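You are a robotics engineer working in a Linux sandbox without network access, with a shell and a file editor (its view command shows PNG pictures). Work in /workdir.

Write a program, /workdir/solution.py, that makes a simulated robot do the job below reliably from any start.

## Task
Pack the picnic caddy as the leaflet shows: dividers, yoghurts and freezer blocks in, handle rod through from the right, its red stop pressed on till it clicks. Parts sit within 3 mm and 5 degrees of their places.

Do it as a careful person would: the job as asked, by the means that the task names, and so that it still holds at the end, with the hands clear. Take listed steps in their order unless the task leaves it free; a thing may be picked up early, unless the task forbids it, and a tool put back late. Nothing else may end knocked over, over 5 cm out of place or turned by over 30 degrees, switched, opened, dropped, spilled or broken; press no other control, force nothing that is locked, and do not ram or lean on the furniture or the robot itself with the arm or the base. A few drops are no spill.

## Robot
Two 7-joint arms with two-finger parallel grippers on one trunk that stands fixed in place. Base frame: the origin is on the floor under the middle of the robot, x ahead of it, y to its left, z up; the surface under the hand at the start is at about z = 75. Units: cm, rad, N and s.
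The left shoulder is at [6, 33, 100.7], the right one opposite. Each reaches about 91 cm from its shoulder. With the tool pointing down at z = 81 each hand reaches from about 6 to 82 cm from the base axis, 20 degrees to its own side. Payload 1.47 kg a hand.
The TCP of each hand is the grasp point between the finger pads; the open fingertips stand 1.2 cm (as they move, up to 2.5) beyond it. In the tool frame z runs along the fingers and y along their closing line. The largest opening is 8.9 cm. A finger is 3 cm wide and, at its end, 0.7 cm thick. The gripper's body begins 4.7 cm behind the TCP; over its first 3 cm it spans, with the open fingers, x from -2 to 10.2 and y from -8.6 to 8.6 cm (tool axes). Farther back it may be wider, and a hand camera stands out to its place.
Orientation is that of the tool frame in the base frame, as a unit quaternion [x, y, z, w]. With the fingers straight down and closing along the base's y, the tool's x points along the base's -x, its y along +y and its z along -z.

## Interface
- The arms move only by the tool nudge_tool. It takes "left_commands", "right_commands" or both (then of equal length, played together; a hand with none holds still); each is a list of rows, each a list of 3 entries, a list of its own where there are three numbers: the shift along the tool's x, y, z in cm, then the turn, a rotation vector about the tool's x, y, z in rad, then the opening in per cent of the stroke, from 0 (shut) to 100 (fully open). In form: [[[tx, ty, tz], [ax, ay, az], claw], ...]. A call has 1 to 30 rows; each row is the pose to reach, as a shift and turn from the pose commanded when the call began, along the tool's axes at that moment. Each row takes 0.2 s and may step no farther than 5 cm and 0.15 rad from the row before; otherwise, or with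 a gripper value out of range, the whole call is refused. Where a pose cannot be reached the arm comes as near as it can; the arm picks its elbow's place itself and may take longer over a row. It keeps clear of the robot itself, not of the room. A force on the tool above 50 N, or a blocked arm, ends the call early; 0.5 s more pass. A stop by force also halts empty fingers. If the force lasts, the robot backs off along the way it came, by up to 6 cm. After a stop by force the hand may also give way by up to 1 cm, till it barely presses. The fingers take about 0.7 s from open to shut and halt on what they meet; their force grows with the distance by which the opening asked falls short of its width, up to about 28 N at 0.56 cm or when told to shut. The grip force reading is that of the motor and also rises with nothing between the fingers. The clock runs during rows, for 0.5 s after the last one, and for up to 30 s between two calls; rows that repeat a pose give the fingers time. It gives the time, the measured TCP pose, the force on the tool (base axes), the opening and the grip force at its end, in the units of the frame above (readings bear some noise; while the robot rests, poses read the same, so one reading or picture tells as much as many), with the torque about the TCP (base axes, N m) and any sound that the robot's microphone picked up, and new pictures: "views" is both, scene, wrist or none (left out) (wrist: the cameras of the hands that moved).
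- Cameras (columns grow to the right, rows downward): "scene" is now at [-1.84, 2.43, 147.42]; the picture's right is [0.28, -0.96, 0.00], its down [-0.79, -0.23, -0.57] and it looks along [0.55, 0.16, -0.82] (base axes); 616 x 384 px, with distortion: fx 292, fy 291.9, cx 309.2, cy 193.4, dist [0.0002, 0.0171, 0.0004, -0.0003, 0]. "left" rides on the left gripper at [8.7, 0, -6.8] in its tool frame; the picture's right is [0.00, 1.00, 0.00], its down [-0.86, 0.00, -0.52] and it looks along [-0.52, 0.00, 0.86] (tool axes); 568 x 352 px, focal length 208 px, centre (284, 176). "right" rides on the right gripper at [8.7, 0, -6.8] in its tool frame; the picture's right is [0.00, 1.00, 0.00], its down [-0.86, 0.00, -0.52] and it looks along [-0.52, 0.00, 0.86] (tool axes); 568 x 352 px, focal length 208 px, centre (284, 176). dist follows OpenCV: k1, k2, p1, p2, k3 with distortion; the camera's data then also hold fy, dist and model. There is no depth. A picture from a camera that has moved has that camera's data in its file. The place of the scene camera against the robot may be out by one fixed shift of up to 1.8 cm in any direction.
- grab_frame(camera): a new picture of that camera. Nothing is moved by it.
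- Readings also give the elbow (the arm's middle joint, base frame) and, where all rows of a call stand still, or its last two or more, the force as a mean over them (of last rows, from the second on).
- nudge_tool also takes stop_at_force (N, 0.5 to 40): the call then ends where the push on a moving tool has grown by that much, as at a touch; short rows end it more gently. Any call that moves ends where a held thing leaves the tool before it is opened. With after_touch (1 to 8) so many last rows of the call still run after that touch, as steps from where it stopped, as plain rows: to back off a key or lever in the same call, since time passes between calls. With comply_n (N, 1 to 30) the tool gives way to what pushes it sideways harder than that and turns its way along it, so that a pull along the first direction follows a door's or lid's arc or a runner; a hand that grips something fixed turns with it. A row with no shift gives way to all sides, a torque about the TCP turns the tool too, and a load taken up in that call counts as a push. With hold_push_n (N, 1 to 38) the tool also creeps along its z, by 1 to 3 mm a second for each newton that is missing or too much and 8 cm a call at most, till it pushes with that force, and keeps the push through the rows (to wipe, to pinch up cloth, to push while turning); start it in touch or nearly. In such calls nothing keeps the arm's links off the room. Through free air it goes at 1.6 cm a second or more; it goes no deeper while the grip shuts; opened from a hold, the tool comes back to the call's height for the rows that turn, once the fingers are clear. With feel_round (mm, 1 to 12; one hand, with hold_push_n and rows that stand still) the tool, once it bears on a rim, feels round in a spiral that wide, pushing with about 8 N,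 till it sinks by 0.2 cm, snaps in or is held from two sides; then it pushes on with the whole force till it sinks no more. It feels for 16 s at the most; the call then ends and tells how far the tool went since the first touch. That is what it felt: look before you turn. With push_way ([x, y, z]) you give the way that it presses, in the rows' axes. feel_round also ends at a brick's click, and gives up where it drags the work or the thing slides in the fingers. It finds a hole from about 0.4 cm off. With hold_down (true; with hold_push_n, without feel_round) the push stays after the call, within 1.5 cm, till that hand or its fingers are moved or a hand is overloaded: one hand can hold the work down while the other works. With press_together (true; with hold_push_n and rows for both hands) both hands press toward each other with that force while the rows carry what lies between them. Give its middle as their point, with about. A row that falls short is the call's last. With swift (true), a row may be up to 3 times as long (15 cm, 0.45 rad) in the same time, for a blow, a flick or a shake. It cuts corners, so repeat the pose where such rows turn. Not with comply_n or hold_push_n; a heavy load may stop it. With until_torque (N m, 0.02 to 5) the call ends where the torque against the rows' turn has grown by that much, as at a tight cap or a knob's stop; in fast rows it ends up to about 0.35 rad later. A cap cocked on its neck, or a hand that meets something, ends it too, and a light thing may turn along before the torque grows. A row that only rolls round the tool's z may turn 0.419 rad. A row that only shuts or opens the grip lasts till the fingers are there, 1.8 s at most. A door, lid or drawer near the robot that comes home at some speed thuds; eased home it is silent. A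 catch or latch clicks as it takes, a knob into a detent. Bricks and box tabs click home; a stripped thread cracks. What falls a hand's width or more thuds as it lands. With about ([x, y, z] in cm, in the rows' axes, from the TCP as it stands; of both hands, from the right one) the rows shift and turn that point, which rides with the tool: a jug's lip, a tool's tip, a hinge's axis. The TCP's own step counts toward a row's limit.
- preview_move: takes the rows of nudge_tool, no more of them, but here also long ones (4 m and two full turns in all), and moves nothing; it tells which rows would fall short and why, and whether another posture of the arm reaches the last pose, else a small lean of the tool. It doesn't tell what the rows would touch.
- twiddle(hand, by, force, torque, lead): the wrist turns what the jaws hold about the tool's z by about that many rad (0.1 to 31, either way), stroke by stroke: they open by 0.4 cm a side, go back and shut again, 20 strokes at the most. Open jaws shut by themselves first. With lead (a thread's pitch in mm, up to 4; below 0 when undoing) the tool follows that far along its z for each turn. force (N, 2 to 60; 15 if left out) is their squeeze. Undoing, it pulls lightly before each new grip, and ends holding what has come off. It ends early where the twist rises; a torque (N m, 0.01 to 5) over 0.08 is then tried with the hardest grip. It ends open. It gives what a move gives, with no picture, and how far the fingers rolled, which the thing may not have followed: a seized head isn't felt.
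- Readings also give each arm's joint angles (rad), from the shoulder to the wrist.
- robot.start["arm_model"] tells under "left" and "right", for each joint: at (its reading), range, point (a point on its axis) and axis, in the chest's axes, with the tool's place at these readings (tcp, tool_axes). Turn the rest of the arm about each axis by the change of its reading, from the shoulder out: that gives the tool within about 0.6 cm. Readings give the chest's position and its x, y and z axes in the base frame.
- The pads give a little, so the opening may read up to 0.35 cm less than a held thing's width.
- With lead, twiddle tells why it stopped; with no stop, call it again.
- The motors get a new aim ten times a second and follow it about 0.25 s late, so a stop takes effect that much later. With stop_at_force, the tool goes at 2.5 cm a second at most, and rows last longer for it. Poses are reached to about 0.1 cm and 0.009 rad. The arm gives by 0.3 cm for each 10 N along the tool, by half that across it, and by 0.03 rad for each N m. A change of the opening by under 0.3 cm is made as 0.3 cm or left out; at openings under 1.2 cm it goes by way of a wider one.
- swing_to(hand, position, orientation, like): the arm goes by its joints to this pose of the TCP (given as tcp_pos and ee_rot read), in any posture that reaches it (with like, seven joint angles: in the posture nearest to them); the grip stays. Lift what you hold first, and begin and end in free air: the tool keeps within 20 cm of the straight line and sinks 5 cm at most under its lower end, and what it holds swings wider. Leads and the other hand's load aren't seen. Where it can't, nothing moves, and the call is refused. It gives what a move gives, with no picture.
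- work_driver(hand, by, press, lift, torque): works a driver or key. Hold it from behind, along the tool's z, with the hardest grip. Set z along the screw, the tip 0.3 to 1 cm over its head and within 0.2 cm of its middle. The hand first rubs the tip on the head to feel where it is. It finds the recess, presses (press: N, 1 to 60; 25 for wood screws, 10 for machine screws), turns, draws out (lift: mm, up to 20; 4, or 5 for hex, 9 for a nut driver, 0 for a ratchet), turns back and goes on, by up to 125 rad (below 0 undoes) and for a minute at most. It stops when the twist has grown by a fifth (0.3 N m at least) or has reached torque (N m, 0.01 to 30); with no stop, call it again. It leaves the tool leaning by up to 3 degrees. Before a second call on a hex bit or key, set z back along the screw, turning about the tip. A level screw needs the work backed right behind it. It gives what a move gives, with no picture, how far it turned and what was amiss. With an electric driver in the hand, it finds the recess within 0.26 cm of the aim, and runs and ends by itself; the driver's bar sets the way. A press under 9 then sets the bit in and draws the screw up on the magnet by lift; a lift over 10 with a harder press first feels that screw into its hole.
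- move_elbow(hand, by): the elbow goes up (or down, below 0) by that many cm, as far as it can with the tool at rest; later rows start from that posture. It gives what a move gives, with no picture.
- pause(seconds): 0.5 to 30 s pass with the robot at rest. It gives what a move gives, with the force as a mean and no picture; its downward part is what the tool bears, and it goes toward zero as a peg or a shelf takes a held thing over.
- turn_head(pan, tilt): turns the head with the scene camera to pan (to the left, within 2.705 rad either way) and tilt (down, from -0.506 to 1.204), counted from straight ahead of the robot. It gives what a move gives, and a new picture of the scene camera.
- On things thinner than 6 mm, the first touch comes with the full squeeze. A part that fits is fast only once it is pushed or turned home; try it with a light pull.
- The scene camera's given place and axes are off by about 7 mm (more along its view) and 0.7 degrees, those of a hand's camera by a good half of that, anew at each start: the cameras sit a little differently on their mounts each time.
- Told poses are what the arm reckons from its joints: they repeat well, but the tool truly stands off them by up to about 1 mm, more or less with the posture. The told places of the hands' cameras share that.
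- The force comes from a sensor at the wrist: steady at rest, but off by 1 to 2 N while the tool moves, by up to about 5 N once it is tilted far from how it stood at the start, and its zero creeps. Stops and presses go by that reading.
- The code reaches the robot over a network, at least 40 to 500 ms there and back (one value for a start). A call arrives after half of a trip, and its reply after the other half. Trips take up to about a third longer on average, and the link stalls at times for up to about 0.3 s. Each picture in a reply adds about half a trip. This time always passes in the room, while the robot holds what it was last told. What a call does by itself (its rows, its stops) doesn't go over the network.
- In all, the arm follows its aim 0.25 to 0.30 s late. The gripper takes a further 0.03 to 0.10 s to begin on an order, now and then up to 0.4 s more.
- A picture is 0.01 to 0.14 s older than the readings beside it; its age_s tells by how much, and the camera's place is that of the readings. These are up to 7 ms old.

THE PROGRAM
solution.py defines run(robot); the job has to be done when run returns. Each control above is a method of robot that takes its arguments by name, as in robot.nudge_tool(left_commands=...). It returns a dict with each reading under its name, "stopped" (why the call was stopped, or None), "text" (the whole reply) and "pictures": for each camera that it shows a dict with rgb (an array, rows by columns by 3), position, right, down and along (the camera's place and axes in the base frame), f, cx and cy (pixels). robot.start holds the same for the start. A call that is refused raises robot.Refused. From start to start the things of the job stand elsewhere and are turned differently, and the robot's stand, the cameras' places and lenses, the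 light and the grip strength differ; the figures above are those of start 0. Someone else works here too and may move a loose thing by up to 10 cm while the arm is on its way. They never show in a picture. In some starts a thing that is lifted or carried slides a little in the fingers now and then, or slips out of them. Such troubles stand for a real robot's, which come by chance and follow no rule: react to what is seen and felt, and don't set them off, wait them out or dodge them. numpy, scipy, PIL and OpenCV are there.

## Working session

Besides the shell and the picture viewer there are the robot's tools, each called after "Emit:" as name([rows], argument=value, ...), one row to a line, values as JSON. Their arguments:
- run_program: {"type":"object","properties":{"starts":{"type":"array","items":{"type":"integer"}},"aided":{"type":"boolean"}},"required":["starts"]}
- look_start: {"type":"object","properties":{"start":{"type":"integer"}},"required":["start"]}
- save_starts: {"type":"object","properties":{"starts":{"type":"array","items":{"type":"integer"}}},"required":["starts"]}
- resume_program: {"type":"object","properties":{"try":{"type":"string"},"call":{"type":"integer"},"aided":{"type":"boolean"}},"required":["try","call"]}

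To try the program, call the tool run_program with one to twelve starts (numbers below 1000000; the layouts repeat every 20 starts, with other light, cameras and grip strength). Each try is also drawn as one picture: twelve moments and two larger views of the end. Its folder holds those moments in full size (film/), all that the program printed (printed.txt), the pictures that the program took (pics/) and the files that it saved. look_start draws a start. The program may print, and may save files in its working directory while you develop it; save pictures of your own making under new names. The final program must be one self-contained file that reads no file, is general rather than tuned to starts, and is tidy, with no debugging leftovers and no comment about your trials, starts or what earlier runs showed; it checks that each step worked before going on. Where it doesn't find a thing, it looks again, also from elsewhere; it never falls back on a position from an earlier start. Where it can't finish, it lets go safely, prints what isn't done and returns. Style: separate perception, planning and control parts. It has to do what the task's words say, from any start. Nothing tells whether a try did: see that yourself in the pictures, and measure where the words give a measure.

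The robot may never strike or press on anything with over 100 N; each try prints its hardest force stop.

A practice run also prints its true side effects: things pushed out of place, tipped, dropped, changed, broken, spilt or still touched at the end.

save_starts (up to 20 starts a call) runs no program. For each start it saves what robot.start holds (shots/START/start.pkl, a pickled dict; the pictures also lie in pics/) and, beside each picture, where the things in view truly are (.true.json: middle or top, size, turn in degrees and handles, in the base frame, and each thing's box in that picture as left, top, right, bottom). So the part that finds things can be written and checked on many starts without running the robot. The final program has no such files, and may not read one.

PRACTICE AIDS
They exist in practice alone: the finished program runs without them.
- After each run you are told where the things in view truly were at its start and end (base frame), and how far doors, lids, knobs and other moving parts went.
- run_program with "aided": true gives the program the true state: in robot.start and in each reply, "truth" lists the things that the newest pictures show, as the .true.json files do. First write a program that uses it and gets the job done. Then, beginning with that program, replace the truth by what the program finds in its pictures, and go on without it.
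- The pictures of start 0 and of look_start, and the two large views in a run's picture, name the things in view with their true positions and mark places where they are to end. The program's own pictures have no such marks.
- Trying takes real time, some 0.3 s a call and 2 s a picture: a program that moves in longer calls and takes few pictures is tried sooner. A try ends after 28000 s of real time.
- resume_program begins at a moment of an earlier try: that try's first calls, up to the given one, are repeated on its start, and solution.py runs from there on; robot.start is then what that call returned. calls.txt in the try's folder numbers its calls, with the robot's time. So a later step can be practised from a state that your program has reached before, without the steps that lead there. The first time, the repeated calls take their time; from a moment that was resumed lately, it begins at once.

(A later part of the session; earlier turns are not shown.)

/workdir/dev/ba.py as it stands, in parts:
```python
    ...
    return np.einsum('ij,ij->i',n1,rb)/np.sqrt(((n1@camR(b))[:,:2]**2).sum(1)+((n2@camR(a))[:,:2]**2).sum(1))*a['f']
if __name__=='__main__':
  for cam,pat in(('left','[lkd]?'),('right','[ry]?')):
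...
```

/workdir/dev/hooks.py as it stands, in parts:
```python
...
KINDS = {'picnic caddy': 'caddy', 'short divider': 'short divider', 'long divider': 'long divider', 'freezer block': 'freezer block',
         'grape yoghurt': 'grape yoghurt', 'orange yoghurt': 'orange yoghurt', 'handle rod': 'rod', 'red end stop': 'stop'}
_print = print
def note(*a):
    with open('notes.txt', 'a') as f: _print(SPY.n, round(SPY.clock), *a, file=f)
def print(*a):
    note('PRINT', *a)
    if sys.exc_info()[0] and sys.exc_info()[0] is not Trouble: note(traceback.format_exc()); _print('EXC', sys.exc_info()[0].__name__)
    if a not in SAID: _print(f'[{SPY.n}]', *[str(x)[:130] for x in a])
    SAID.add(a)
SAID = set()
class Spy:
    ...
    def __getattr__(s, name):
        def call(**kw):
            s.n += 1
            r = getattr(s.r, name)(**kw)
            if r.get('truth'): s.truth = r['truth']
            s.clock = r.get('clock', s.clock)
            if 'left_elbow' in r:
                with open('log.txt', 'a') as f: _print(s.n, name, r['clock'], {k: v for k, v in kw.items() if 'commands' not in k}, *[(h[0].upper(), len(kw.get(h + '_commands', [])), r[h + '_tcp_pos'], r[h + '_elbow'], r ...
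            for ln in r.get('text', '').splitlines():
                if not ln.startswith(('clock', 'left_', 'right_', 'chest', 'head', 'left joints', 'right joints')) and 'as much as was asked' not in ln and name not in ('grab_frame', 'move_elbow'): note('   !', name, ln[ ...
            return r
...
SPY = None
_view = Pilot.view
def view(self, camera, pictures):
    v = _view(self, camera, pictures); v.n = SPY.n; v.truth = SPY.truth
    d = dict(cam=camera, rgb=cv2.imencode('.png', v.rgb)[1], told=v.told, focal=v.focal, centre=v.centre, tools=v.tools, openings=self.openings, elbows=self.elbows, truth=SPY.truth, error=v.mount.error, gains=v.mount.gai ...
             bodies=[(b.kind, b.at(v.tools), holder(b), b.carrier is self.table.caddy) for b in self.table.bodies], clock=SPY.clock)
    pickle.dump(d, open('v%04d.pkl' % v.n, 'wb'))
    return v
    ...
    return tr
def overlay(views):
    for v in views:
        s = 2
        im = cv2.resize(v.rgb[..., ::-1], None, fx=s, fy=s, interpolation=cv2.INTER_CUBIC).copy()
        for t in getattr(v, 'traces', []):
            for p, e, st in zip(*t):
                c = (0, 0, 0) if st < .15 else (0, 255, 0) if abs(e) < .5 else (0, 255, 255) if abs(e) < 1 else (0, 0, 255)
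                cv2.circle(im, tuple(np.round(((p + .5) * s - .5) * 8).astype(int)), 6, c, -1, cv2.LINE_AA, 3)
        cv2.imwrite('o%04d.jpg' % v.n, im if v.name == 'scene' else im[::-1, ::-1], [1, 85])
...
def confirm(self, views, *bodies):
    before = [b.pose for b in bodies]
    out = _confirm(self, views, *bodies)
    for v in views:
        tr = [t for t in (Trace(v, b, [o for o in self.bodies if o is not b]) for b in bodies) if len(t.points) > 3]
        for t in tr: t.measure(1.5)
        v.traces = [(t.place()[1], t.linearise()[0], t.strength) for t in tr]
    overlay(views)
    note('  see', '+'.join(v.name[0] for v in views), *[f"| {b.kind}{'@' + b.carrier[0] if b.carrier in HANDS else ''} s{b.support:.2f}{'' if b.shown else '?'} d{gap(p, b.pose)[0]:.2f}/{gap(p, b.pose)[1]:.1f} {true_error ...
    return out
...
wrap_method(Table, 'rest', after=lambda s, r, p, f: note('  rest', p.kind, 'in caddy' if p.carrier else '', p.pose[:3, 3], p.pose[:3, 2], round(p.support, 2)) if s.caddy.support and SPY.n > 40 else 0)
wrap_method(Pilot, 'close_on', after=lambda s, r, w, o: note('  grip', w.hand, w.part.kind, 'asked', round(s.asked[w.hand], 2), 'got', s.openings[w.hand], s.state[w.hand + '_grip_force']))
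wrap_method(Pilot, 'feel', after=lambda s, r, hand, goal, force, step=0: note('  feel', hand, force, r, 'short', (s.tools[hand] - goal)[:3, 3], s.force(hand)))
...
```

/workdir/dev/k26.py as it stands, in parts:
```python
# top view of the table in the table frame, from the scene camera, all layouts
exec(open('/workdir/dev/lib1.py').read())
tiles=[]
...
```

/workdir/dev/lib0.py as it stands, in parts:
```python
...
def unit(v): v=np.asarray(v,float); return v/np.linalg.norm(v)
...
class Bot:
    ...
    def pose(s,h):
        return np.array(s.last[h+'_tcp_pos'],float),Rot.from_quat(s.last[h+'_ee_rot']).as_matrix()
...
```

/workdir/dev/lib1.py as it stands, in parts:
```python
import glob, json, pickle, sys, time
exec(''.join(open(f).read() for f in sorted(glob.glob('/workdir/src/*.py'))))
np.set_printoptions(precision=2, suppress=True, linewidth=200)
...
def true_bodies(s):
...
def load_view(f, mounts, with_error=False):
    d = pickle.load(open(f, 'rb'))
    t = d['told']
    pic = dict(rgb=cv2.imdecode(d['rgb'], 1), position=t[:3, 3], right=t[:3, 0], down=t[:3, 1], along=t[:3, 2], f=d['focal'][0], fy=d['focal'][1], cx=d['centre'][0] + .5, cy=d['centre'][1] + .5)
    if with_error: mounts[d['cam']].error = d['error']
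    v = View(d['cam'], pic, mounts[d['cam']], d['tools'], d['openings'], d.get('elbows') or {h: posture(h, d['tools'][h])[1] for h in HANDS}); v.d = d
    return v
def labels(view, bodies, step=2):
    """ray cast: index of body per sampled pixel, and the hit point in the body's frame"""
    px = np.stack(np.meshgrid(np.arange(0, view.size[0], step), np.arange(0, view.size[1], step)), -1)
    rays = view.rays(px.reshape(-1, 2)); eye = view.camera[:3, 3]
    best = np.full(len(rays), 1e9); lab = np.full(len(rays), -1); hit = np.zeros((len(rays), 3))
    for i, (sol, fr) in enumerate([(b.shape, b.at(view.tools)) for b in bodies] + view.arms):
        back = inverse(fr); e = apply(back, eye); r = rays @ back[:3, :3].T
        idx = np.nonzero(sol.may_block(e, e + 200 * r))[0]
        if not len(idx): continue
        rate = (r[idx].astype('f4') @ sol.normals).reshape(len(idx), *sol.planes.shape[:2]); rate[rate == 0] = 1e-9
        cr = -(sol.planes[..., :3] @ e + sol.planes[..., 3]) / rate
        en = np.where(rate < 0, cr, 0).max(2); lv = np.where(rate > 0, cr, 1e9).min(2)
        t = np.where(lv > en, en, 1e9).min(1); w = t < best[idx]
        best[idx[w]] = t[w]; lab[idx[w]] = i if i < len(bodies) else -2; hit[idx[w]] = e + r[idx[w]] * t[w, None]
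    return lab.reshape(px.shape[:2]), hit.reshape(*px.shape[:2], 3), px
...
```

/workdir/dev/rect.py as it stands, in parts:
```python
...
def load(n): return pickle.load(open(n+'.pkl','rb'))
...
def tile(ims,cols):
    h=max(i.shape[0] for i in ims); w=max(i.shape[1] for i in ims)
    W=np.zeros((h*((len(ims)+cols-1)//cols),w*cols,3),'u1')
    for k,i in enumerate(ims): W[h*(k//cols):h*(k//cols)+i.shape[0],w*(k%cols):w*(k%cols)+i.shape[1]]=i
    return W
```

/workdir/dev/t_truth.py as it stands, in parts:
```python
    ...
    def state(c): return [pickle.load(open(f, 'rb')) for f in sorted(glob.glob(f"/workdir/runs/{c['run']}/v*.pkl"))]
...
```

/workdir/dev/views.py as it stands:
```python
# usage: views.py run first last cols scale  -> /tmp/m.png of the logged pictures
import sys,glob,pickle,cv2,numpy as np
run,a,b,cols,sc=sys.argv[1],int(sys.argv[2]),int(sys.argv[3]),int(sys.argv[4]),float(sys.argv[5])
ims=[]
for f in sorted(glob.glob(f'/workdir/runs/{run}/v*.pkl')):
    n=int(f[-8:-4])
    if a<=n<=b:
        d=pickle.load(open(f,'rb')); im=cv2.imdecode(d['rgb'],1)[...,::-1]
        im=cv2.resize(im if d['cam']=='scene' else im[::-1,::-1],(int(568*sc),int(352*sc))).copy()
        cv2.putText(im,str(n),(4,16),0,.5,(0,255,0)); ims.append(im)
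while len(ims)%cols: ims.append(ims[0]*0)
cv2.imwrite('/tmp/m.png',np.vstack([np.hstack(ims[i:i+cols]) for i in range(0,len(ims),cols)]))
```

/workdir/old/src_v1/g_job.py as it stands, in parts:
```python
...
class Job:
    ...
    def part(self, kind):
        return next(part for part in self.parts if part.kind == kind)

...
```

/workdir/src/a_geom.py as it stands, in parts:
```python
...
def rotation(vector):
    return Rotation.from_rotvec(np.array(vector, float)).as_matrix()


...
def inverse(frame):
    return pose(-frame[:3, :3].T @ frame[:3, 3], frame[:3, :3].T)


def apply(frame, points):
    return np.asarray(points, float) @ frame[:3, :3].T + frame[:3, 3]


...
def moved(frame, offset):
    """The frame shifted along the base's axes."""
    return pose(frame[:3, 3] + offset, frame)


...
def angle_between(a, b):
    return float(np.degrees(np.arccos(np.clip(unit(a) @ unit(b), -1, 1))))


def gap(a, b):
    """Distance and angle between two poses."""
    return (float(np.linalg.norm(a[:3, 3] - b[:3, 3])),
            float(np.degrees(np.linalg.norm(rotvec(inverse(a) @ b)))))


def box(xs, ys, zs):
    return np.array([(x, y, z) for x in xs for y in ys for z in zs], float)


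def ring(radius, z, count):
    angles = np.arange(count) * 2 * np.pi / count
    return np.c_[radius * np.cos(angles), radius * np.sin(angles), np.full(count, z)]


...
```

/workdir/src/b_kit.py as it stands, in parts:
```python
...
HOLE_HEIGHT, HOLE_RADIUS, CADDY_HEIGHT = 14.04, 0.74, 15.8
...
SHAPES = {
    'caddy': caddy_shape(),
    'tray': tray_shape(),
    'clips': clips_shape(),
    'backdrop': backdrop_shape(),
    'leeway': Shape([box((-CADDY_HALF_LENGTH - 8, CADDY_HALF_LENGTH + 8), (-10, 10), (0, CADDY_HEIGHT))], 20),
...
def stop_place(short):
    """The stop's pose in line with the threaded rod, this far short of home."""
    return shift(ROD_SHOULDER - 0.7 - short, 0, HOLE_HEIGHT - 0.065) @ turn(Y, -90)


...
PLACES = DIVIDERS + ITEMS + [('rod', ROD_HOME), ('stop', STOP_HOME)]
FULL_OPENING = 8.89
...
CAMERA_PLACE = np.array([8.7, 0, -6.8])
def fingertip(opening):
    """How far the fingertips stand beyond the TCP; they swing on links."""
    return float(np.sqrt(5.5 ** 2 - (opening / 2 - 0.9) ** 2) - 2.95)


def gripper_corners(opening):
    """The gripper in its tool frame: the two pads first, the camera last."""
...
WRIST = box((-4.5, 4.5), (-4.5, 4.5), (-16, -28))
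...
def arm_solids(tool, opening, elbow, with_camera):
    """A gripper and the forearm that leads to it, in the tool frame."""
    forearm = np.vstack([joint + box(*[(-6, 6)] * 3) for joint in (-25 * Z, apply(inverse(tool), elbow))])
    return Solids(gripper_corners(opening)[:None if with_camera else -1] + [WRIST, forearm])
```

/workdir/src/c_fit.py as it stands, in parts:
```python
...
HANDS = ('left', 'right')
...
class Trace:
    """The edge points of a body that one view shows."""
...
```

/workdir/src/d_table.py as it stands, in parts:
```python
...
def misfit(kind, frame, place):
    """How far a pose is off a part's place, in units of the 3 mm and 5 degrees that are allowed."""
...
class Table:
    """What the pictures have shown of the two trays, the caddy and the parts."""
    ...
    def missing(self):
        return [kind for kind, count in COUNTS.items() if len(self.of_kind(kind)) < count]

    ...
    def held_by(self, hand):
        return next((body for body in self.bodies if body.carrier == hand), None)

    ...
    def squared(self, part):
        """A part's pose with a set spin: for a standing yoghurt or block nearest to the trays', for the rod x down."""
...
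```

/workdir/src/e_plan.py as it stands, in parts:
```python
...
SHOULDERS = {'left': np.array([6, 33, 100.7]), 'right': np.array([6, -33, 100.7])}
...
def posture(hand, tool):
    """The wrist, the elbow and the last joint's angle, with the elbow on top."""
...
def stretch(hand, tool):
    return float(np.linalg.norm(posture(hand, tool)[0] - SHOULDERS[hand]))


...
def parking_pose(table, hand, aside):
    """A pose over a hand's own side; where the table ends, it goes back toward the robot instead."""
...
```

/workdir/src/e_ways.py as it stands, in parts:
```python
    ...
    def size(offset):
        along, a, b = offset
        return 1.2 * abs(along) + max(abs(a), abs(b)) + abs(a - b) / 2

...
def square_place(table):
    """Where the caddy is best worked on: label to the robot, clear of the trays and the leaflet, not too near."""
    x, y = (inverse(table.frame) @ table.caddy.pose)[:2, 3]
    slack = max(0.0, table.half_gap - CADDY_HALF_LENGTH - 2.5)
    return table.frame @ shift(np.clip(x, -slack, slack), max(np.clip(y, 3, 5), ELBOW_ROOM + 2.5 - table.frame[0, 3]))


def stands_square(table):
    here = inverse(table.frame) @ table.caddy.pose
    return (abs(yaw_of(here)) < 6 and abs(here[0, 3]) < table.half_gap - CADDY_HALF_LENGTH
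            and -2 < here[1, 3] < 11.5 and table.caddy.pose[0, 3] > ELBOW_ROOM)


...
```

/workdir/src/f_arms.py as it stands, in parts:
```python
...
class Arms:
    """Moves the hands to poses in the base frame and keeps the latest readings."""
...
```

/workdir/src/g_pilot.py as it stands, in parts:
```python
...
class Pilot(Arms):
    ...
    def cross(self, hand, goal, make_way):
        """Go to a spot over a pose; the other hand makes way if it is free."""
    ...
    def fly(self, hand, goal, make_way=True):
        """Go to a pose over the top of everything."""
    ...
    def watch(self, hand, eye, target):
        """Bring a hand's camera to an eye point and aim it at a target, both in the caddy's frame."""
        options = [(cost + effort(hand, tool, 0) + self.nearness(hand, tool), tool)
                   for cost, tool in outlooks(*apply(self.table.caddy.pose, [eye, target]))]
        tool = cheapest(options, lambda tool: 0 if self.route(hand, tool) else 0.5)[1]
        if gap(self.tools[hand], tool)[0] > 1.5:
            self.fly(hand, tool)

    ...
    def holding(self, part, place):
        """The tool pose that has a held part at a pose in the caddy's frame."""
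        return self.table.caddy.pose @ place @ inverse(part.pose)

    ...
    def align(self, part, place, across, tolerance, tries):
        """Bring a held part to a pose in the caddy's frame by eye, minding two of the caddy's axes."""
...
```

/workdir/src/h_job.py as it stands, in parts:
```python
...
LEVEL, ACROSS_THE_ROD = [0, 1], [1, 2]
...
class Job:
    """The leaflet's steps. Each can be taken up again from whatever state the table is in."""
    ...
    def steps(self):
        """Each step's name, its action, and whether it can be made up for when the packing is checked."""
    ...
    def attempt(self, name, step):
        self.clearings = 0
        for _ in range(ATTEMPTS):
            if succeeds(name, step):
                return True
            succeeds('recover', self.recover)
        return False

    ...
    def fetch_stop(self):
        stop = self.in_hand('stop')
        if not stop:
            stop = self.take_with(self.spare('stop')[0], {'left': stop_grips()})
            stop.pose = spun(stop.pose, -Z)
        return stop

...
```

```bash
cd /workdir; python dev/views.py 058_start3005 342 352 2 1.0; cp /tmp/m.png /tmp/m1.png;  grep -h "feel .* 5 False" runs/058_start3007/notes.txt | head -12; grep -v "   !" runs/058_start3016/notes.txt | grep "DROP\|PRINT\|plan\|FORGET\|rest" | sed -n '/DROP/,$p' | cut -c1-200 | head -50
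```

```text
221 428   feel right 5 False short [-0.03 -0.03 -0.  ] [-0.4 -0.1 -1.1]
264 526   feel left 5 False short [0.01 0.01 0.01] [-0.5 -0.4 -1.7]
281 561   feel left 5 False short [-0.03  0.06 -0.13] [-0.3 -0.3 -1.6]
312 623   feel right 5 False short [-0.01  0.07  0.04] [ 0.1 -0.1 -0.1]
349 703   feel left 5 False short [-0.1  -0.16  0.03] [ 0.  -1.2 -1.4]
384 776   feel left 5 False short [0.08 0.13 0.02] [-0.3 -0.5 -0.8]
401 814   feel left 5 False short [-0.09 -0.07 -0.07] [-0.1 -0.2 -1. ]
418 866   feel right 5 False short [ 0.04 -0.06 -0.01] [ 0.3  0.4 -0.7]
520 1070   feel right 5 False short [ 0.02  0.06 -0.  ] [0.2 0.  0.5]
84 205 DROP short divider 10 28 [-26.45  -5.77  21.79]
86 210 PRINT put in the short divider: the short divider slipped out of the left hand
86 210 FORGET short divider [34.43 38.42 95.07]
98 233   rest short divider  [35.02 45.51 77.72] [ 0.34 -0.27  0.9 ] 0.93
98 233   plan short divider 0.4 left [36.09 39.31 77.82] tool z [-0.01  0.   -1.  ] grip [0.   0.   1.81] yaw 90 open 2.2 0.1s
119 282   rest short divider in caddy [0.  0.  3.1] [0. 0. 1.] 0.99
123 286   plan short divider 2.54 left [35.02 45.51 77.72] tool z [-0.34  0.27 -0.9 ] grip [0.   0.   3.01] yaw -128 open 2.2 0.5s
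123 286   plan short divider 2.54 left [35.02 45.51 77.72] tool z [-0.34  0.27 -0.9 ] grip [0.   0.   3.01] yaw -128 open 2.2 0.5s
132 304 PRINT put in the short divider: the short divider is not between the fingers
136 307 FORGET short divider [34.93 45.51 77.72]
144 330   rest short divider  [34.24 46.04 75.78] [ 0.47 -0.88  0.02] 0.99
144 330   plan short divider 3.64 left [34.24 46.04 75.78] tool z [ 0.02 -0.02 -1.  ] grip [-3.9   2.19  0.  ] yaw -152 open 6.5 1.9s
144 330   plan short divider 3.64 left [34.24 46.04 75.78] tool z [ 0.02 -0.02 -1.  ] grip [-3.9   2.19  0.  ] yaw -152 open 6.5 1.9s
186 437   rest short divider in caddy [5.68 0.   3.1 ] [0. 0. 1.] 0.96
190 441   plan long divider 0.0 left [40.75 46.98 77.84] tool z [ 0. -0. -1.] grip [2.84 0.   1.81] yaw 91 open 2.2 0.0s
216 507   rest long divider in caddy [0.  0.  3.1] [0. 0. 1.] 0.96
220 510   plan freezer block 0.64 right [ 37.93 -27.5   80.19] tool z [-0.  0. -1.] grip [0.  0.  3.4] yaw -179 open 6.04 0.1s
237 558   rest freezer block in caddy [-2.84  2.84  5.55] [ 0. -0.  1.] 0.81
240 561   plan freezer block 0.93 right [ 28.72 -27.69  80.24] tool z [-0.  0. -1.] grip [0.  0.  3.4] yaw -89 open 6.04 0.1s
254 596   rest freezer block in caddy [ 2.84 -2.84  5.55] [ 0. -0.  1.] 0.85
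257 600   plan grape yoghurt 0.01 left [37.49 -4.68 80.29] tool z [-0.  0. -1.] grip [0.   0.   4.18] yaw 101 open 6.18 1.5s
267 626 DROP grape yoghurt 11 16 [-3.53  1.9  26.82]
269 630 PRINT put in the grape yoghurt: the grape yoghurt slipped out of the left hand
269 630 FORGET grape yoghurt [42.38 23.86 97.67]
281 652   rest grape yoghurt in caddy [ 9.06 -1.09  7.25] [0.15 0.99 0.02] 0.77
281 652   plan grape yoghurt 8.78 left [38.61  6.22 82.29] tool z [ 0.48  0.25 -0.84] grip [-0.75 -0.27 -1.17] yaw -12 open 5.48 10.9s
281 652   plan grape yoghurt 0.07 left [ 37.6  -12.24  80.31] tool z [-0. -0. -1.] grip [0.   0.   4.18] yaw 101 open 6.18 12.0s
295 704   rest grape yoghurt in caddy [-8.52  2.84  5.6 ] [ 0. -0.  1.] 0.85
298 707   plan grape yoghurt 8.77 left [38.63  6.2  82.32] tool z [ 0.48  0.25 -0.84] grip [-0.75 -0.27 -1.17] yaw 168 open 5.48 11.4s
298 707   plan grape yoghurt 0.49 right [ 37.73 -19.81  80.29] tool z [-0. -0. -1.] grip [0.39 0.46 4.18] yaw -39 open 6.18 13.1s
312 756   rest grape yoghurt in caddy [2.84 2.84 5.6 ] [ 0. -0.  1.] 0.89
315 760   plan grape yoghurt 8.78 left [38.68  6.2  82.29] tool z [ 0.48  0.25 -0.84] grip [-0.75 -0.27 -1.17] yaw 168 open 5.48 12.7s
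315 760   plan grape yoghurt 8.78 left [38.68  6.2  82.29] tool z [ 0.48  0.25 -0.84] grip [-0.75 -0.27 -1.17] yaw 168 open 5.48 12.7s
323 794 PRINT put in the grape yoghurt: the fingers met something on their way to the grape yoghurt
327 796   plan grape yoghurt 14.62 right [38.63  6.76 82.31] tool z [ 0.44 -0.04 -0.9 ] grip [-1.53  0.   -1.51] yaw 176 open 5.48 13.0s
327 796   plan grape yoghurt 14.62 right [38.63  6.76 82.31] tool z [ 0.44 -0.04 -0.9 ] grip [-1.53  0.   -1.51] yaw 176 open 5.48 13.1s
331 824 PRINT put in the grape yoghurt: the right hand fell short by 2.7 cm (stopped in row 6 (right hand): the force on the tool changed by as much as was asked; the commanded pose now lies on the ro
335 825   plan grape yoghurt 3.42 left [39.55  6.2  82.3 ] tool z [ 0.44  0.03 -0.9 ] grip [-1.53  0.   -2.91] yaw -175 open 6.18 9.1s
335 825   plan grape yoghurt 3.42 left [39.55  6.2  82.3 ] tool z [ 0.44  0.03 -0.9 ] grip [-1.53  0.   -2.91] yaw -175 open 6.18 9.1s
342 854 PRINT put in the grape yoghurt: the fingers met something on their way to the grape yoghurt
346 856   plan grape yoghurt 7.67 left [39.27  6.8  82.3 ] tool z [ 0.44  0.01 -0.9 ] grip [-1.53  0.   -1.51] yaw 1 open 6.18 12.9s
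346 856   plan grape yoghurt 7.67 left [39.27  6.8  82.3 ] tool z [ 0.44  0.01 -0.9 ] grip [-1.53  0.   -1.51] yaw 1 open 6.18 12.9s
351 884 PRINT put in the grape yoghurt: the grape yoghurt is not where it was
355 887   plan grape yoghurt 2.34 left [38.64  5.49 82.3 ] tool z [ 0.44 -0.01 -0.9 ] grip [-0.8   0.   -2.57] yaw 178 open 6.18 2.7s
355 887   plan grape yoghurt 2.34 left [38.64  5.49 82.3 ] tool z [ 0.44 -0.01 -0.9 ] grip [-0.8   0.   -2.57] yaw 178 open 6.18 2.7s
362 909 PRINT put in the grape yoghurt: the fingers met something on their way to the grape yoghurt
366 911   plan grape yoghurt 2.24 left [38.45  5.49 82.32] tool z [ 0.44 -0.03 -0.9 ] grip [-1.53  0.   -1.51] yaw -4 open 6.18 2.2s
366 911   plan grape yoghurt 2.24 left [38.45  5.49 82.32] tool z [ 0.44 -0.03 -0.9 ] grip [-1.53  0.   -1.51] yaw -4 open 6.18 2.3s
373 932 PRINT put in the grape yoghurt: the fingers met something on their way to the grape yoghurt
377 934   plan grape yoghurt 3.43 left [38.91  5.66 82.3 ] tool z [ 0.79  0.07 -0.61] grip [-1.07 -0.19 -2.09] yaw 173 open 6.18 8.7s
```

View /tmp/m1.png

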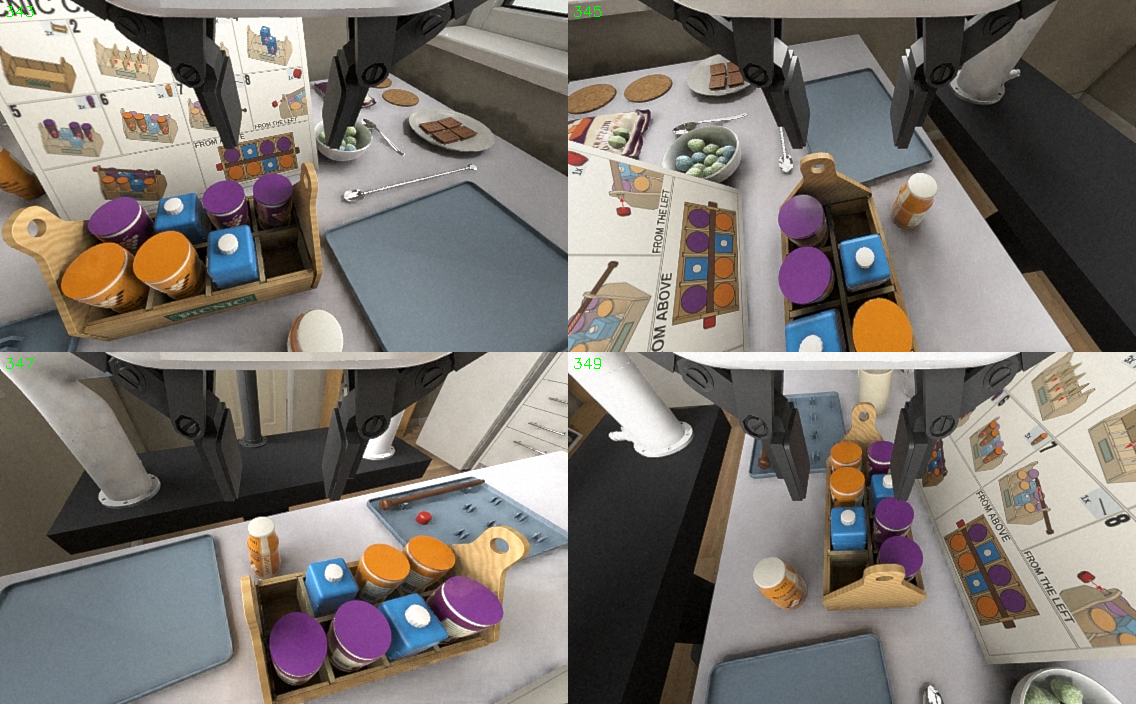

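```bash
cd /workdir; cat > dev/sim.py <<'E'
"""A rough local stand-in for the robot: floating grippers, my own shapes, a tiny rasteriser."""
import mujoco, os
M_ = 0.01
def fm(a): return ' '.join(f'{x:.5f}' for x in np.ravel(a))
def quat(f): return np.roll(Rotation.from_matrix(f[:3, :3]).as_quat(), 1)
def lathe(profile, n=24): return np.vstack([ring(r, z, n) for r, z in profile])
def slices(profile, n=24): return [lathe(p, n) for p in zip(profile, profile[1:]) if p[1][1] > p[0][1]]
def caddy_solids():
    out = []
    for c in SHAPES['caddy'].corners:
        if c[:, 2].max() < 15: out.append(c); continue
        xs = c[:, 0].min(), c[:, 0].max(); out.append(box(xs, (-1.72, 1.72), (11, 13.0)))
        a = np.arange(13) * np.pi / 6
        R = lambda t: 1.74 if np.sin(t) >= -1e-6 else min(1.72 / max(abs(np.cos(t)), 1e-6), 2.0)
        for t, u in zip(a, a[1:]): out.append(np.array([(x, r * np.cos(w), HOLE_HEIGHT + r * np.sin(w)) for x in xs for w in (t, u) for r in (0.765, R(w))]))
    return out
def clip_solids():
    out = []
    for c in SHAPES['clips'].corners:
        x, y = c[:, :2].mean(0); half = c[:, 1].max() - y; xs = (x - .6, x + .6)
        if half < 1: out += [box(xs, (y + s * .3, y + s * .62), (0, 1.6)) for s in (-1, 1)]
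        else: out += [box(xs, (y + s * .78, y + s * 1.1), (0, 1.9)) for s in (-1, 1)] + [box(xs, (y - .8, y + .8), (0, 1.33))]
    return out
WHITE = (225, 222, 215)
def looks(kind):
    S = SHAPES[kind]
    if kind == 'caddy': return [(c, (196, 152, 92)) for c in caddy_solids()]
    if 'divider' in kind: return [(c, (205, 182, 135)) for c in S.corners]
    if kind == 'freezer block': return list(zip(S.corners, [(50, 135, 200), WHITE]))
    if 'yoghurt' in kind:
        col = (135, 50, 140) if 'grape' in kind else (228, 135, 35); p = S.profile
        p = [p[0], (p[0][0] + .06, -4.3), *p[1:-1], (p[-1][0], 4.3), (p[-1][0], 4.55), p[-1]]
        return [(c, WHITE if i in (0, 7) else col if i == 8 else ('label', col)) for i, c in enumerate(slices(p))]
    if kind == 'rod': return [(c, (115, 72, 48)) for c in slices(S.profile, 16)]
    if kind == 'stop': return [(c, (200, 45, 42)) for c in slices(S.profile, 20)] + [(lathe([(.42, -.91), (.42, 0)], 12), (60, 12, 12))]
    return [(c, (112, 135, 152)) for c in S.corners]
MASS = {'caddy': .36, 'tray': .35, 'short divider': .016, 'long divider': .032, 'freezer block': .14, 'grape yoghurt': .12, 'orange yoghurt': .12, 'rod': .028, 'stop': .008}
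class Facets:
    def __init__(s, corners, colour, rng):
        s.v = np.asarray(corners, float); h = ConvexHull(s.v); eq, idx = np.unique(h.equations.round(3), axis=0, return_inverse=True); s.polys = []; s.eq = []
        for k, e in enumerate(eq):
            i = np.unique(h.simplices[idx.ravel() == k]); p = s.v[i] - s.v[i].mean(0); a = unit(p[0]); b = np.cross(e[:3], a)
            s.polys.append(i[np.argsort(np.arctan2(p @ b, p @ a))]); s.eq.append(h.equations[idx.ravel() == k][0])
        s.eq = np.array(s.eq)
        if colour[0] == 'label':
            w = rng.random(len(eq))[:, None]; s.col = np.where(w < .2, WHITE, np.array(colour[1]) * np.where(w > .85, .55, .9))
        else: s.col = np.tile(colour, (len(eq), 1)).astype(float)
def render(things, cam, f, size, inside, rng, k=2):
    W, H = size[0] * k, size[1] * k; f = f * k; c = np.array([W, H]) / 2 - .5
    inv = np.full((H, W), 1 / 400, 'f4'); lab = np.zeros((H, W), np.int32); cols = [np.array([[120, 112, 100.]])]; n = 1; back = inverse(cam); light = back[:3, :3] @ unit([-.4, .25, 1])
    for F, frame in things:
        T = back @ frame; v = apply(T, F.v)
        if v[:, 2].max() < 1: continue
        N = F.eq[:, :3] @ T[:3, :3].T; d = F.eq[:, 3] - N @ T[:3, 3]; front = np.nonzero(d > 1e-3)[0]; polys = {}
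        if v[:, 2].min() > 1:
            p = v[:, :2] / v[:, 2:] * f + c; lo, hi = p.min(0), p.max(0)
            if (hi < 0).any() or lo[0] >= W or lo[1] >= H: continue
            polys = {j: p[F.polys[j]] for j in front}
        else:
            for j in front:
                q = v[F.polys[j]]; out = []
                for a, b in zip(q, np.roll(q, -1, 0)):
                    if a[2] >= 1: out.append(a)
                    if (a[2] >= 1) != (b[2] >= 1): out.append(a + (b - a) * (1 - a[2]) / (b[2] - a[2]))
                if len(out) > 2: out = np.array(out); polys[j] = out[:, :2] / out[:, 2:] * f + c
            if not polys: continue
            p = np.vstack(list(polys.values())); lo, hi = p.min(0), p.max(0)
        x0, y0 = np.maximum(lo.astype(int) - 1, 0); x1, y1 = np.minimum(hi.astype(int) + 2, (W, H))
        if x1 <= x0 or y1 <= y0: continue
        own = np.zeros((y1 - y0, x1 - x0), np.uint8)
        for j, q in polys.items(): cv2.fillConvexPoly(own, ((q - (x0, y0)) * 16).round().astype(np.int32), int(j) + 1, cv2.LINE_8, 4)
        yy, xx = np.nonzero(own); j = own[yy, xx] - 1; yy += y0; xx += x0; P = (-N / np.where(d > 1e-3, d, 1)[:, None]).astype('f4')
        z = np.clip(P[j, 0] * ((xx - c[0]) / f) + P[j, 1] * ((yy - c[1]) / f) + P[j, 2], 1 / v[:, 2].max(), 1 / max(1, v[:, 2].min())); w = z > inv[yy, xx]
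        inv[yy[w], xx[w]] = z[w]; lab[yy[w], xx[w]] = j[w].astype(np.int32) + n; n += len(N)
        cols.append(F.col * (.56 + .38 * np.maximum(N @ light, -.1) + .12 * np.maximum(-N[:, 2], 0))[:, None])
    im = cv2.resize(np.vstack(cols).astype('f4')[lab], size, interpolation=cv2.INTER_AREA); z = 1 / inv[::k, ::k]
    g = (np.stack(np.meshgrid(np.arange(size[0]), np.arange(size[1])), -1).astype('f4') * k - c.astype('f4')) / f
    T = (inverse(inside) @ cam).astype('f4'); p = np.dstack([g * z[..., None], z]) @ T[:3, :3].T + T[:3, 3]
    shade = np.where((np.abs(p[..., 0]) < 11.7) & (np.abs(p[..., 1]) < 5.95), np.clip(.42 + .58 * (p[..., 2] - .7) / 5, .42, 1), 1)
    zc = np.minimum(z, 90); shade = shade * (1 - .3 * np.clip((zc - cv2.GaussianBlur(zc, (0, 0), 5)) / 1.5, 0, 1))
    return np.clip(cv2.GaussianBlur(im * shade[..., None].astype('f4'), (0, 0), .55) + rng.normal(0, 2.5, im.shape), 0, 255).astype(np.uint8)

class Sim:
    class Refused(Exception): pass
    DT = 0.002
    def __init__(s, layout, bodies, table_frame, seed=0, tools=None):
        s.rng = rng = np.random.default_rng(seed); s.kinds = [b.kind for b in bodies]; s.assets = []; s.st0 = pickle.load(open(f'/workdir/shots/{layout}/start.pkl', 'rb')); s.frame = F = table_frame
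        def geom(c, extra=''):
            c = np.asarray(c, float) * M_; lo, hi = c.min(0), c.max(0)
            if len(c) == 8 and np.all(np.isclose(c, lo) | np.isclose(c, hi)): return f'<geom type="box" pos="{fm((lo + hi) / 2)}" size="{fm((hi - lo) / 2)}" {extra}/>'
            s.assets.append(f'<mesh name="m{len(s.assets)}" vertex="{fm(c)}"/>'); return f'<geom type="mesh" mesh="m{len(s.assets) - 1}" {extra}/>'
        def at(f): return f'pos="{fm(f[:3, 3] * M_)}" quat="{fm(quat(f))}"'
        room = [(box((-85, 85), (-14.5, 50), (-4, 0)), (222, 220, 224)), (box((-300, 300), (-200, 200), (-80, -75)), (120, 92, 66)),
                ([(x, y, z) for x in (-20, 21) for y, z in ((23, 0), (36.5, 26.6), (40, 0))], (235, 232, 222)),
                (lathe([(4.2, 0), (4.4, 9.4)], 16) + (-38, 18, 0), (215, 208, 180)), (lathe([(3, 0), (6, 5)], 16) + (28, 27, 0), WHITE)]
        xml = f'<body name="room" {at(F)}>' + ''.join(geom(c) for c, _ in room) + '</body>'
        s.room = [(Facets(c, col, rng), F) for c, col in room]; s.visual = []
        for i, b in enumerate(bodies):
            look = looks(b.kind) + ([(c, (112, 135, 152)) for c in clip_solids()] if i == 0 else []); solids = [c for c, _ in look]
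            if 'yoghurt' in b.kind: solids = [lathe(b.shape.profile, 20)]
            if b.kind == 'rod': solids = [lathe([(.3, -13.5), (.41, -13.38), (.41, -12)], 12), lathe([(.55, -12.4), (.675, -12.27), (.675, 12.2)], 16), lathe([(1.125, 12.1), (1.125, 13.15), (.8, 13.5)], 16)]
            if b.kind == 'stop': solids = [lathe(b.shape.profile, 20)]
            density = MASS[b.kind] / sum(ConvexHull(c).volume for c in solids) * 1e6
            xml += f'<body name="b{i}" {at(moved(b.at(), .01 * Z))}><joint type="free" damping="{2e-5 * MASS[b.kind] / .1}"/>' + ''.join(geom(c, f'density="{density}"') for c in solids) + '</body>'
            s.visual.append([Facets(c, col, rng) for c, col in look])
        tools = tools or Arms(type('R', (), dict(start=s.st0))).tools; act = eq = ''
        half = np.linspace(0, 4.45, 20); poly = np.polyfit(half * M_, [(fingertip(2 * h) - fingertip(3.5)) * M_ for h in half], 4)[::-1]; G = gripper_corners(3.5)
        for h, bit in zip(HANDS, (2, 4)):
            ct = f'contype="{bit}" conaffinity="{7 - bit}" mass="0"'
            xml += f'<body name="t{h}" mocap="true" {at(tools[h])}><site name="t{h}"/></body><body name="{h}" {at(tools[h])} gravcomp="1" sleep="never"><freejoint/><site name="{h}"/><inertial pos="0 0 -.02" mass="2" diaginertia=".03 .03 .03"/>' + ''.join(geom(c, ct) for c in G[6:] + [WRIST])
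            for n, sg in enumerate((-1, 1)):
                xml += f'<body name="{h}{n}" gravcomp="1"><inertial pos="0 0 0" mass=".1" diaginertia="1e-4 1e-4 1e-4"/><joint name="{h}{n}" type="slide" axis="0 {sg} 0" range="0 .0445" damping="60" armature="1"/><joint name="{h}z{n}" type="slide" axis="0 0 1" armature="1"/>'
                xml += geom(np.array(G[n]) - (0, sg * 1.75, 0), ct + f' name="pad{h}{n}" priority="1" condim="4" friction="1 .006 .0001"') + ''.join(geom(np.array(c) - (0, sg * 1.75, 0), ct) for c in G[2 + 2 * n:4 + 2 * n]) + '</body>'
                eq += f'<joint joint1="{h}z{n}" joint2="{h}{n}" polycoef="{" ".join(map(str, poly))}" solref=".004 1" solimp=".99 .999 .001"/>'
                act += f'<position name="{h}{n}" joint="{h}{n}" kp="10000" forcerange="-26 26"/>'
            eq += f'<joint joint1="{h}0" joint2="{h}1" solref=".004 1" solimp=".99 .999 .001"/>'; xml += '</body>'
            for g, kp, kv in zip(np.eye(6), (6600, 6600, 3300, 33, 33, 33), (300, 300, 200, 2, 2, 2)): act += f'<position site="{h}" refsite="t{h}" gear="{fm(g)}" kp="{kp}" kv="{kv}"/>'
        s.m = m = mujoco.MjModel.from_xml_string(f'<mujoco><option timestep="{s.DT}" integrator="implicitfast" cone="elliptic" impratio="20" iterations="30"><flag sleep="enable"/></option><default><geom friction=".55 .003 .0002" solref=".005 1" solimp=".97 .995 .001"/></default><asset>{"".join(s.assets)}</asset><worldbody>{xml}</worldbody><equality>{eq}</equality><actuator>{act}</actuator></mujoco>')
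        m.opt.sleep_tolerance = 1e-3
        s.d = mujoco.MjData(m); s.ids = [m.body(f'b{i}').id for i in range(len(bodies))]
        s.cmd, s.claw, s.asked = dict(tools), dict.fromkeys(HANDS, 4.0), dict.fromkeys(HANDS, 4.0); s.parts_of = {h: [m.body(h + n).id for n in ('', '0', '1')] for h in HANDS}
        for h in HANDS:
            for n in '01': s.d.joint(h + n).qpos[0] = .02
        s.pan = 0.2; s.hardest = 0; s.slipping = None; s.on_tick = None; s.fixture_push = 0
        for _ in range(40): s.tick({})
        s.start = s.reply(None); s.start['pictures'] = {}
    def body_pose(s, i): return pose(s.d.xpos[i] / M_, s.d.xmat[i].reshape(3, 3))
    def true(s): return [s.body_pose(i) for i in s.ids]
    def tool(s, h): return s.body_pose(s.parts_of[h][0])
    def opening(s, h): return float(s.d.joint(h + '0').qpos[0] + s.d.joint(h + '1').qpos[0]) / M_
    def force(s, h): return s.d.cfrc_ext[s.parts_of[h], 3:].sum(0)
    def slip(s, h, on):
        for n in '01': s.m.geom('pad' + h + n).friction[:2] = (1e-5, 1e-7) if on else (1, .006)
        s.slipping = (h, s.d.time) if on else None
    def tick(s, aims):
        for h in HANDS:
            if h in aims: i = HANDS.index(h); s.d.mocap_pos[i], s.d.mocap_quat[i] = aims[h]
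            s.claw[h] += min(max(s.asked[h] - s.claw[h], -.25), .25)
            s.d.ctrl[8 * HANDS.index(h):][:2] = s.claw[h] / 2 * M_ - .003 * (s.claw[h] < .01)
            if s.slipping and s.slipping[0] == h:
                s.d.ctrl[8 * HANDS.index(h):][:2] = (s.slip_width + .12) / 2 * M_
                if s.d.time > s.slipping[1] + .35: s.slip(h, False)
        mujoco.mj_step(s.m, s.d, 10); mujoco.mj_rnePostConstraint(s.m, s.d)
    def reply(s, stopped):
        r = dict(stopped=stopped, heard=None, clock=round(s.d.time, 1), text='')
        for h in HANDS:
            t = s.tool(h); _, e, roll = posture(h, t)
            r.update({h + '_tcp_pos': t[:3, 3].round(2).tolist(), h + '_ee_rot': Rotation.from_matrix(t[:3, :3]).as_quat(), h + '_elbow': e.round(1).tolist(), h + '_opening': round(s.opening(h), 2),
                      h + '_joint angles': [0] * 6 + [round(np.radians(roll), 3)], h + '_wrist_force': s.force(h).round(1).tolist(), h + '_grip_force': 0})
        return r
    def nudge_tool(s, stop_at_force=None, hold_push_n=None, push_way=None, **kw):
        rows = {h: kw[h + '_commands'] for h in HANDS if kw.get(h + '_commands')}; origin = dict(s.cmd); stopped = None; n = len(next(iter(rows.values()))); assert n <= 30
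        zero = {h: s.force(h) for h in rows}; smooth = dict(zero); creep = np.zeros(3); last = dict.fromkeys(rows, np.eye(4))
        held = {h: s.opening(h) - s.asked[h] > .15 and abs(rows[h][-1][2] / 100 * FULL_OPENING - s.asked[h]) < .01 for h in rows}
        for i in range(n):
            ends = {}; ticks = 10
            for h in rows:
                t, r, c = rows[h][i]; f = pose(t, rotation(r)); d, a = gap(last[h], f); last[h] = f
                if d > 5.001 or a > 8.6: raise s.Refused('row too long')
                f = origin[h] @ f; over = stretch(h, f) - 64.2
                if over > 0: f = moved(f, -over * unit(posture(h, f)[0] - SHOULDERS[h]))
                s.asked[h] = c / 100 * FULL_OPENING; ends[h] = f
                ticks = max(ticks, int(d / .05) if stop_at_force else 0, int(abs(s.asked[h] - s.claw[h]) / .25) + 3)
            qs = {h: (s.cmd[h][:3, 3], quat(s.cmd[h]), f[:3, 3], quat(f) * np.sign(quat(f) @ quat(s.cmd[h]))) for h, f in ends.items()}
            for k in range(1, ticks + 1):
                u = k / ticks; s.tick({h: ((p + u * (P - p) + creep) * M_, q + u * (Q - q)) for h, (p, q, P, Q) in qs.items()})
                for h in rows:
                    smooth[h] = .6 * smooth[h] + .4 * s.force(h); push = smooth[h] - zero[h]; size = np.sqrt(smooth[h] @ smooth[h]); s.hardest = max(s.hardest, size)
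                    if hold_push_n:
                        way = origin[h][:3, :3] @ push_way; creep += way * .003 * (hold_push_n + smooth[h] @ way)
                    if stop_at_force and np.sqrt(push @ push) > stop_at_force: stopped = 'the force on the tool changed by as much as was asked'
                    if size > 50: stopped = 'force above 50 N'
                    if held[h] and s.opening(h) - s.asked[h] < .08: stopped = 'the held thing left the tool'
                    if held[h] and s.on_tick and not stop_at_force: s.on_tick(h, np.linalg.norm(qs[h][2] - qs[h][0]) / ticks)
                if stopped: break
            if stopped: break
            s.cmd.update(ends)
        for h in rows: s.cmd[h] = s.tool(h) if stopped else moved(s.cmd[h], creep)
        aims = {h: (s.cmd[h][:3, 3] * M_, quat(s.cmd[h])) for h in rows}
        for _ in range(18): s.tick(aims)
        while s.slipping: [s.tick(aims) for _ in range(15)]
        return s.reply(stopped)
    def move_elbow(s, **k): return s.reply(None)
    swing_to = move_elbow
    def turn_head(s, pan, tilt): s.pan = pan; return s.reply(None)
    def things(s, camera=None):
        out = s.room + [(F, f) for V, f in zip(s.visual, s.true()) for F in V]
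        for h in HANDS:
            t = s.tool(h); A = arm_solids(t, max(s.opening(h), 0), posture(h, t)[1], h != camera).corners
            out += [(Facets(c, (48, 48, 50), s.rng), t) for c in A[:-1]]
        return out
    def grab_frame(s, camera):
        r = s.reply(None); p0 = s.st0['pictures']['scene']
        if camera == 'scene': cam, f, size = pose(p0['position'], Rotation.from_matrix(np.array([p0[k] for k in ('right', 'down', 'along')]).T).as_matrix()), 292, (616, 384)
        else: cam, f, size = s.tool(camera) @ pose(CAMERA_PLACE, Rotation.from_matrix(np.array([[0, 1, 0], [-.856, 0, -.517], [-.517, 0, .856]]).T).as_matrix()), 208, (568, 352)
        r['pictures'] = {camera: dict(rgb=render(s.things(camera), cam, f, size, s.true()[2], s.rng), position=cam[:3, 3], right=cam[:3, 0], down=cam[:3, 1], along=cam[:3, 2], f=f, cx=size[0] / 2, cy=size[1] / 2)}
        names = {v: k for k, v in KINDS.items()}
        r['truth'] = [dict(name=names[k], centre=(f[:3, 3] + 7.85 * Z * (k == 'caddy')).round(2), tilt=round(angle_between(f[:3, 2], Z)), pose=f) for k, f in zip(s.kinds, s.true()) if k in names]
        return r
    def snapshot(s, target, size=(400, 280), away=(-22, -10, 26)):
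        along = -unit(np.array(away, float)); right = unit(np.cross(along, Z))
        return render(s.things(), pose(np.add(target, away), np.array([right, np.cross(along, right), along]).T), 380, size, s.true()[2], s.rng)[..., ::-1]
E
cat > dev/drops.py <<'E'
"""usage: drops.py tag case...   A case number picks layout, stage and where on its way the part slips; /tmp/sim/tag/case has the logs."""
import os, sys
exec(open('/workdir/dev/lib1.py').read().replace('/workdir/src/', os.environ.get('SRC', '/workdir/src/')))
exec(open('/workdir/dev/sim.py').read())
hooks = open('/workdir/dev/hooks.py').read().replace("    if a not in SAID: _print", "    if 0: _print").replace("    overlay(views)\n    note('  see'", "    note('  see'")
hooks = hooks.replace("        tr = [t for t in (Trace(v, b,", "        continue\n        tr = [t for t in (Trace(v, b,")
exec(hooks)
class Over(BaseException): pass
STAGES = [0, 1, 2, 3, 3, 4, 5, 6, 7, 8, 9, 10, 11, 12, 12, 13, 13]
def setup(case):
    rng = np.random.default_rng(case); layout = int(rng.integers(20)); stage = STAGES[case % len(STAGES)]
    B = true_bodies(layout); T = Table(); T.trays, T.caddy, T.parts = B[:2], B[2], B[3:]; T.known = True; T.caddy.support = 1
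    if not stands_square(T): T.caddy.pose = square_place(T)
    for p in T.parts: p.pose = p.origin = T.squared(p)
    for kind, place in PLACES[:stage]:
        spare = T.spare(kind); p = min(spare, key=lambda p: gap(p.pose, T.caddy.pose)[0] + 20 * rng.random()); p.pose, p.carrier = place, T.caddy
    return rng, layout, stage, T
def play_case(case, tag):
    global SPY
    rng, layout, stage, T = setup(case); os.makedirs(f'/tmp/sim/{tag}/{case}', exist_ok=True); os.chdir(f'/tmp/sim/{tag}/{case}'); os.system('rm -f *')
    S = Sim(layout, T.bodies, T.frame, case, {h: parking_pose(T, h, 0) for h in HANDS}); SPY = Spy(S); SPY.n = 41; J = Job(SPY); J.table = J.pilot.table = T
    kind, place = PLACES[stage]; t0 = time.time(); state = dict(left=rng.uniform(3, 14) if rng.random() < .4 else rng.uniform(10, 60), dropped=False, seen=False); said = []
    def on_tick(h, way):
        state['left'] -= way; part = T.held_by(h)
        late = part and np.linalg.norm((S.tool(h) - T.caddy.pose @ place @ inverse(part.pose))[:2, 3]) < 1
        if (state['left'] < 0 or late) and not state['dropped']:
            state['dropped'] = True; S.slip_width = S.opening(h); S.slip(h, True); note('DROP', apply(inverse(T.caddy.pose), S.tool(h)[:3, 3]))
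            state['which'] = min((i for i, k in enumerate(S.kinds) if k == part.kind), key=lambda i: np.linalg.norm((S.true()[i] - S.tool(h))[:3, 3]))
    S.on_tick = on_tick if not os.environ.get('NODROP') else None
    def where(i):
        f = S.true()[i]; c = inverse(S.true()[2]) @ f; t = inverse(S.frame) @ f
        zone = 'floor' if t[2, 3] < -2 else 'caddy' if (np.abs(c[:2, 3]) < (12.5, 7)).all() else next((n + ' tray' for n, g in zip('LR', S.true()) if (np.abs((inverse(g) @ f)[:2, 3]) < (15, 10.5)).all()), 'table')
        return f'{zone} {(c if zone == "caddy" else t)[:3, 3].round(1)} tilt {angle_between(f[:3, 2], Z):.0f}'
    recover = J.recover
    def recover_():
        if state['dropped'] and not state['seen']:
            for _ in range(150): S.tick({})
            state['seen'] = where(state['which']); note('LIES', state['seen']); spot = S.true()[state['which']][:3, 3]
            cv2.imwrite('drop.png', S.snapshot(spot)); pickle.dump((S.kinds, S.true(), state['which']), open('drop.pkl', 'wb'))
            if any(f[2, 3] < 70 for f in S.true()): state['seen'] += ' FLOOR'; raise Over
        said.append(1)
        if time.time() - t0 > 420: raise Over
        recover()
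    J.recover = recover_; steps = J.steps(); steps = steps[2:14] + steps[15:16]
    def stop_step():
        stop = J.fetch_stop(); J.pilot.fly('left', J.pilot.holding(stop, stop_place(4))); J.pilot.watch('right', (-3, -20, 23), (-14, 0, 13)); J.pilot.align(stop, stop_place(2.5), ACROSS_THE_ROD, 0.1, 3)
    steps.append(('stop', stop_step, False)); last = stage; ok = True
    try:
        while True:
            ok = J.attempt(*steps[last][:2])
            strays = [p for p in T.parts if p.kind not in ('rod', 'stop') and p in T.spare(p.kind) and (p.carrier or p.pose[2, 2] < .97)]
            if not ok or last >= 11 or not (strays or T.missing()): break
            last += 1
        if ok and 4 <= stage < 12 and last == 11: ok = J.attempt('inspect', J.inspect)
    except Over: ok = False
    C = inverse(S.true()[2]); bad = [k for k, p in PLACES[:last + 1] if min(misfit(k, C @ f, p if k != 'stop' else stop_place(2.5)) for kk, f in zip(S.kinds, S.true()) if kk == k) > (1.3 if last >= 11 else 3)]
    cv2.imwrite('end.png', S.snapshot(S.true()[state.get('which', 2)][:3, 3]))
    _print(case, 'FLOOR' if 'FLOOR' in str(state['seen']) else 'ok' if ok and not bad else 'FAIL', f'L{layout} s{stage}', kind, '|', state['seen'], '| troubles', len(said), 'calls', SPY.n - 41, f'F{S.hardest:.0f}', f'{time.time() - t0:.0f}s', bad[:2] or '', flush=True)
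if __name__ == '__main__':
    for case in map(int, sys.argv[2:]):
        try: play_case(case, sys.argv[1])
        except Exception: _print(case, 'CRASH', traceback.format_exc()[-700:], flush=True)
E
export OMP_NUM_THREADS=1 OPENBLAS_NUM_THREADS=1; NODROP=1 timeout 500 python dev/drops.py t 0 3 5 7 13 15
```

```text
0 ok L17 s0 short divider | False | troubles 0 calls 27 F5 4s 
3 ok L16 s3 long divider | False | troubles 0 calls 25 F5 4s 
5 ok L13 s4 freezer block | False | troubles 0 calls 17 F3 2s 
7 ok L18 s6 grape yoghurt | False | troubles 0 calls 17 F3 3s 
13 FAIL L17 s12 rod | False | troubles 8 calls 58 F9 12s ['rod']
15 ok L18 s13 stop | False | troubles 0 calls 17 F2 3s 
```

```bash
cd /workdir; grep -v "   !" /tmp/sim/t/13/notes.txt | head -8 | cut -c1-220; sed -i "s#f'/workdir/runs/{run}/v\*.pkl'#(run if run[0]=='/' else '/workdir/runs/'+run)+'/v*.pkl'#" dev/views.py; python dev/views.py /tmp/sim/t/15 40 53 2 1.0
```

```text
41 0 STEP thread the rod
41 0   plan rod 1.43 left [30.2 36.9 77. ] tool z [ 0.  0. -1.] grip [-1.35  0.   -4.5 ] yaw -89 open 3.05 0.2s
46 10   see l | rod s1.00 d0.01/0.1 err[-0.    0.01  0.01] tilt 90
48 13   feel left 7 False short [-0.01  0.   -0.  ] [0. 0. 0.]
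49 14   grip left rod asked 0 got 1.29 0
56 25   see l+r | rod@l s0.77 d1.70/15.9 err[ 0.15 -4.09  1.07] tilt 80
58 26   feel right 7 True short [-0.   -0.13  3.63] [ 0.1 -3.5 -1. ]
58 26 PRINT thread the rod: the fingers met something on their way to the rod
```

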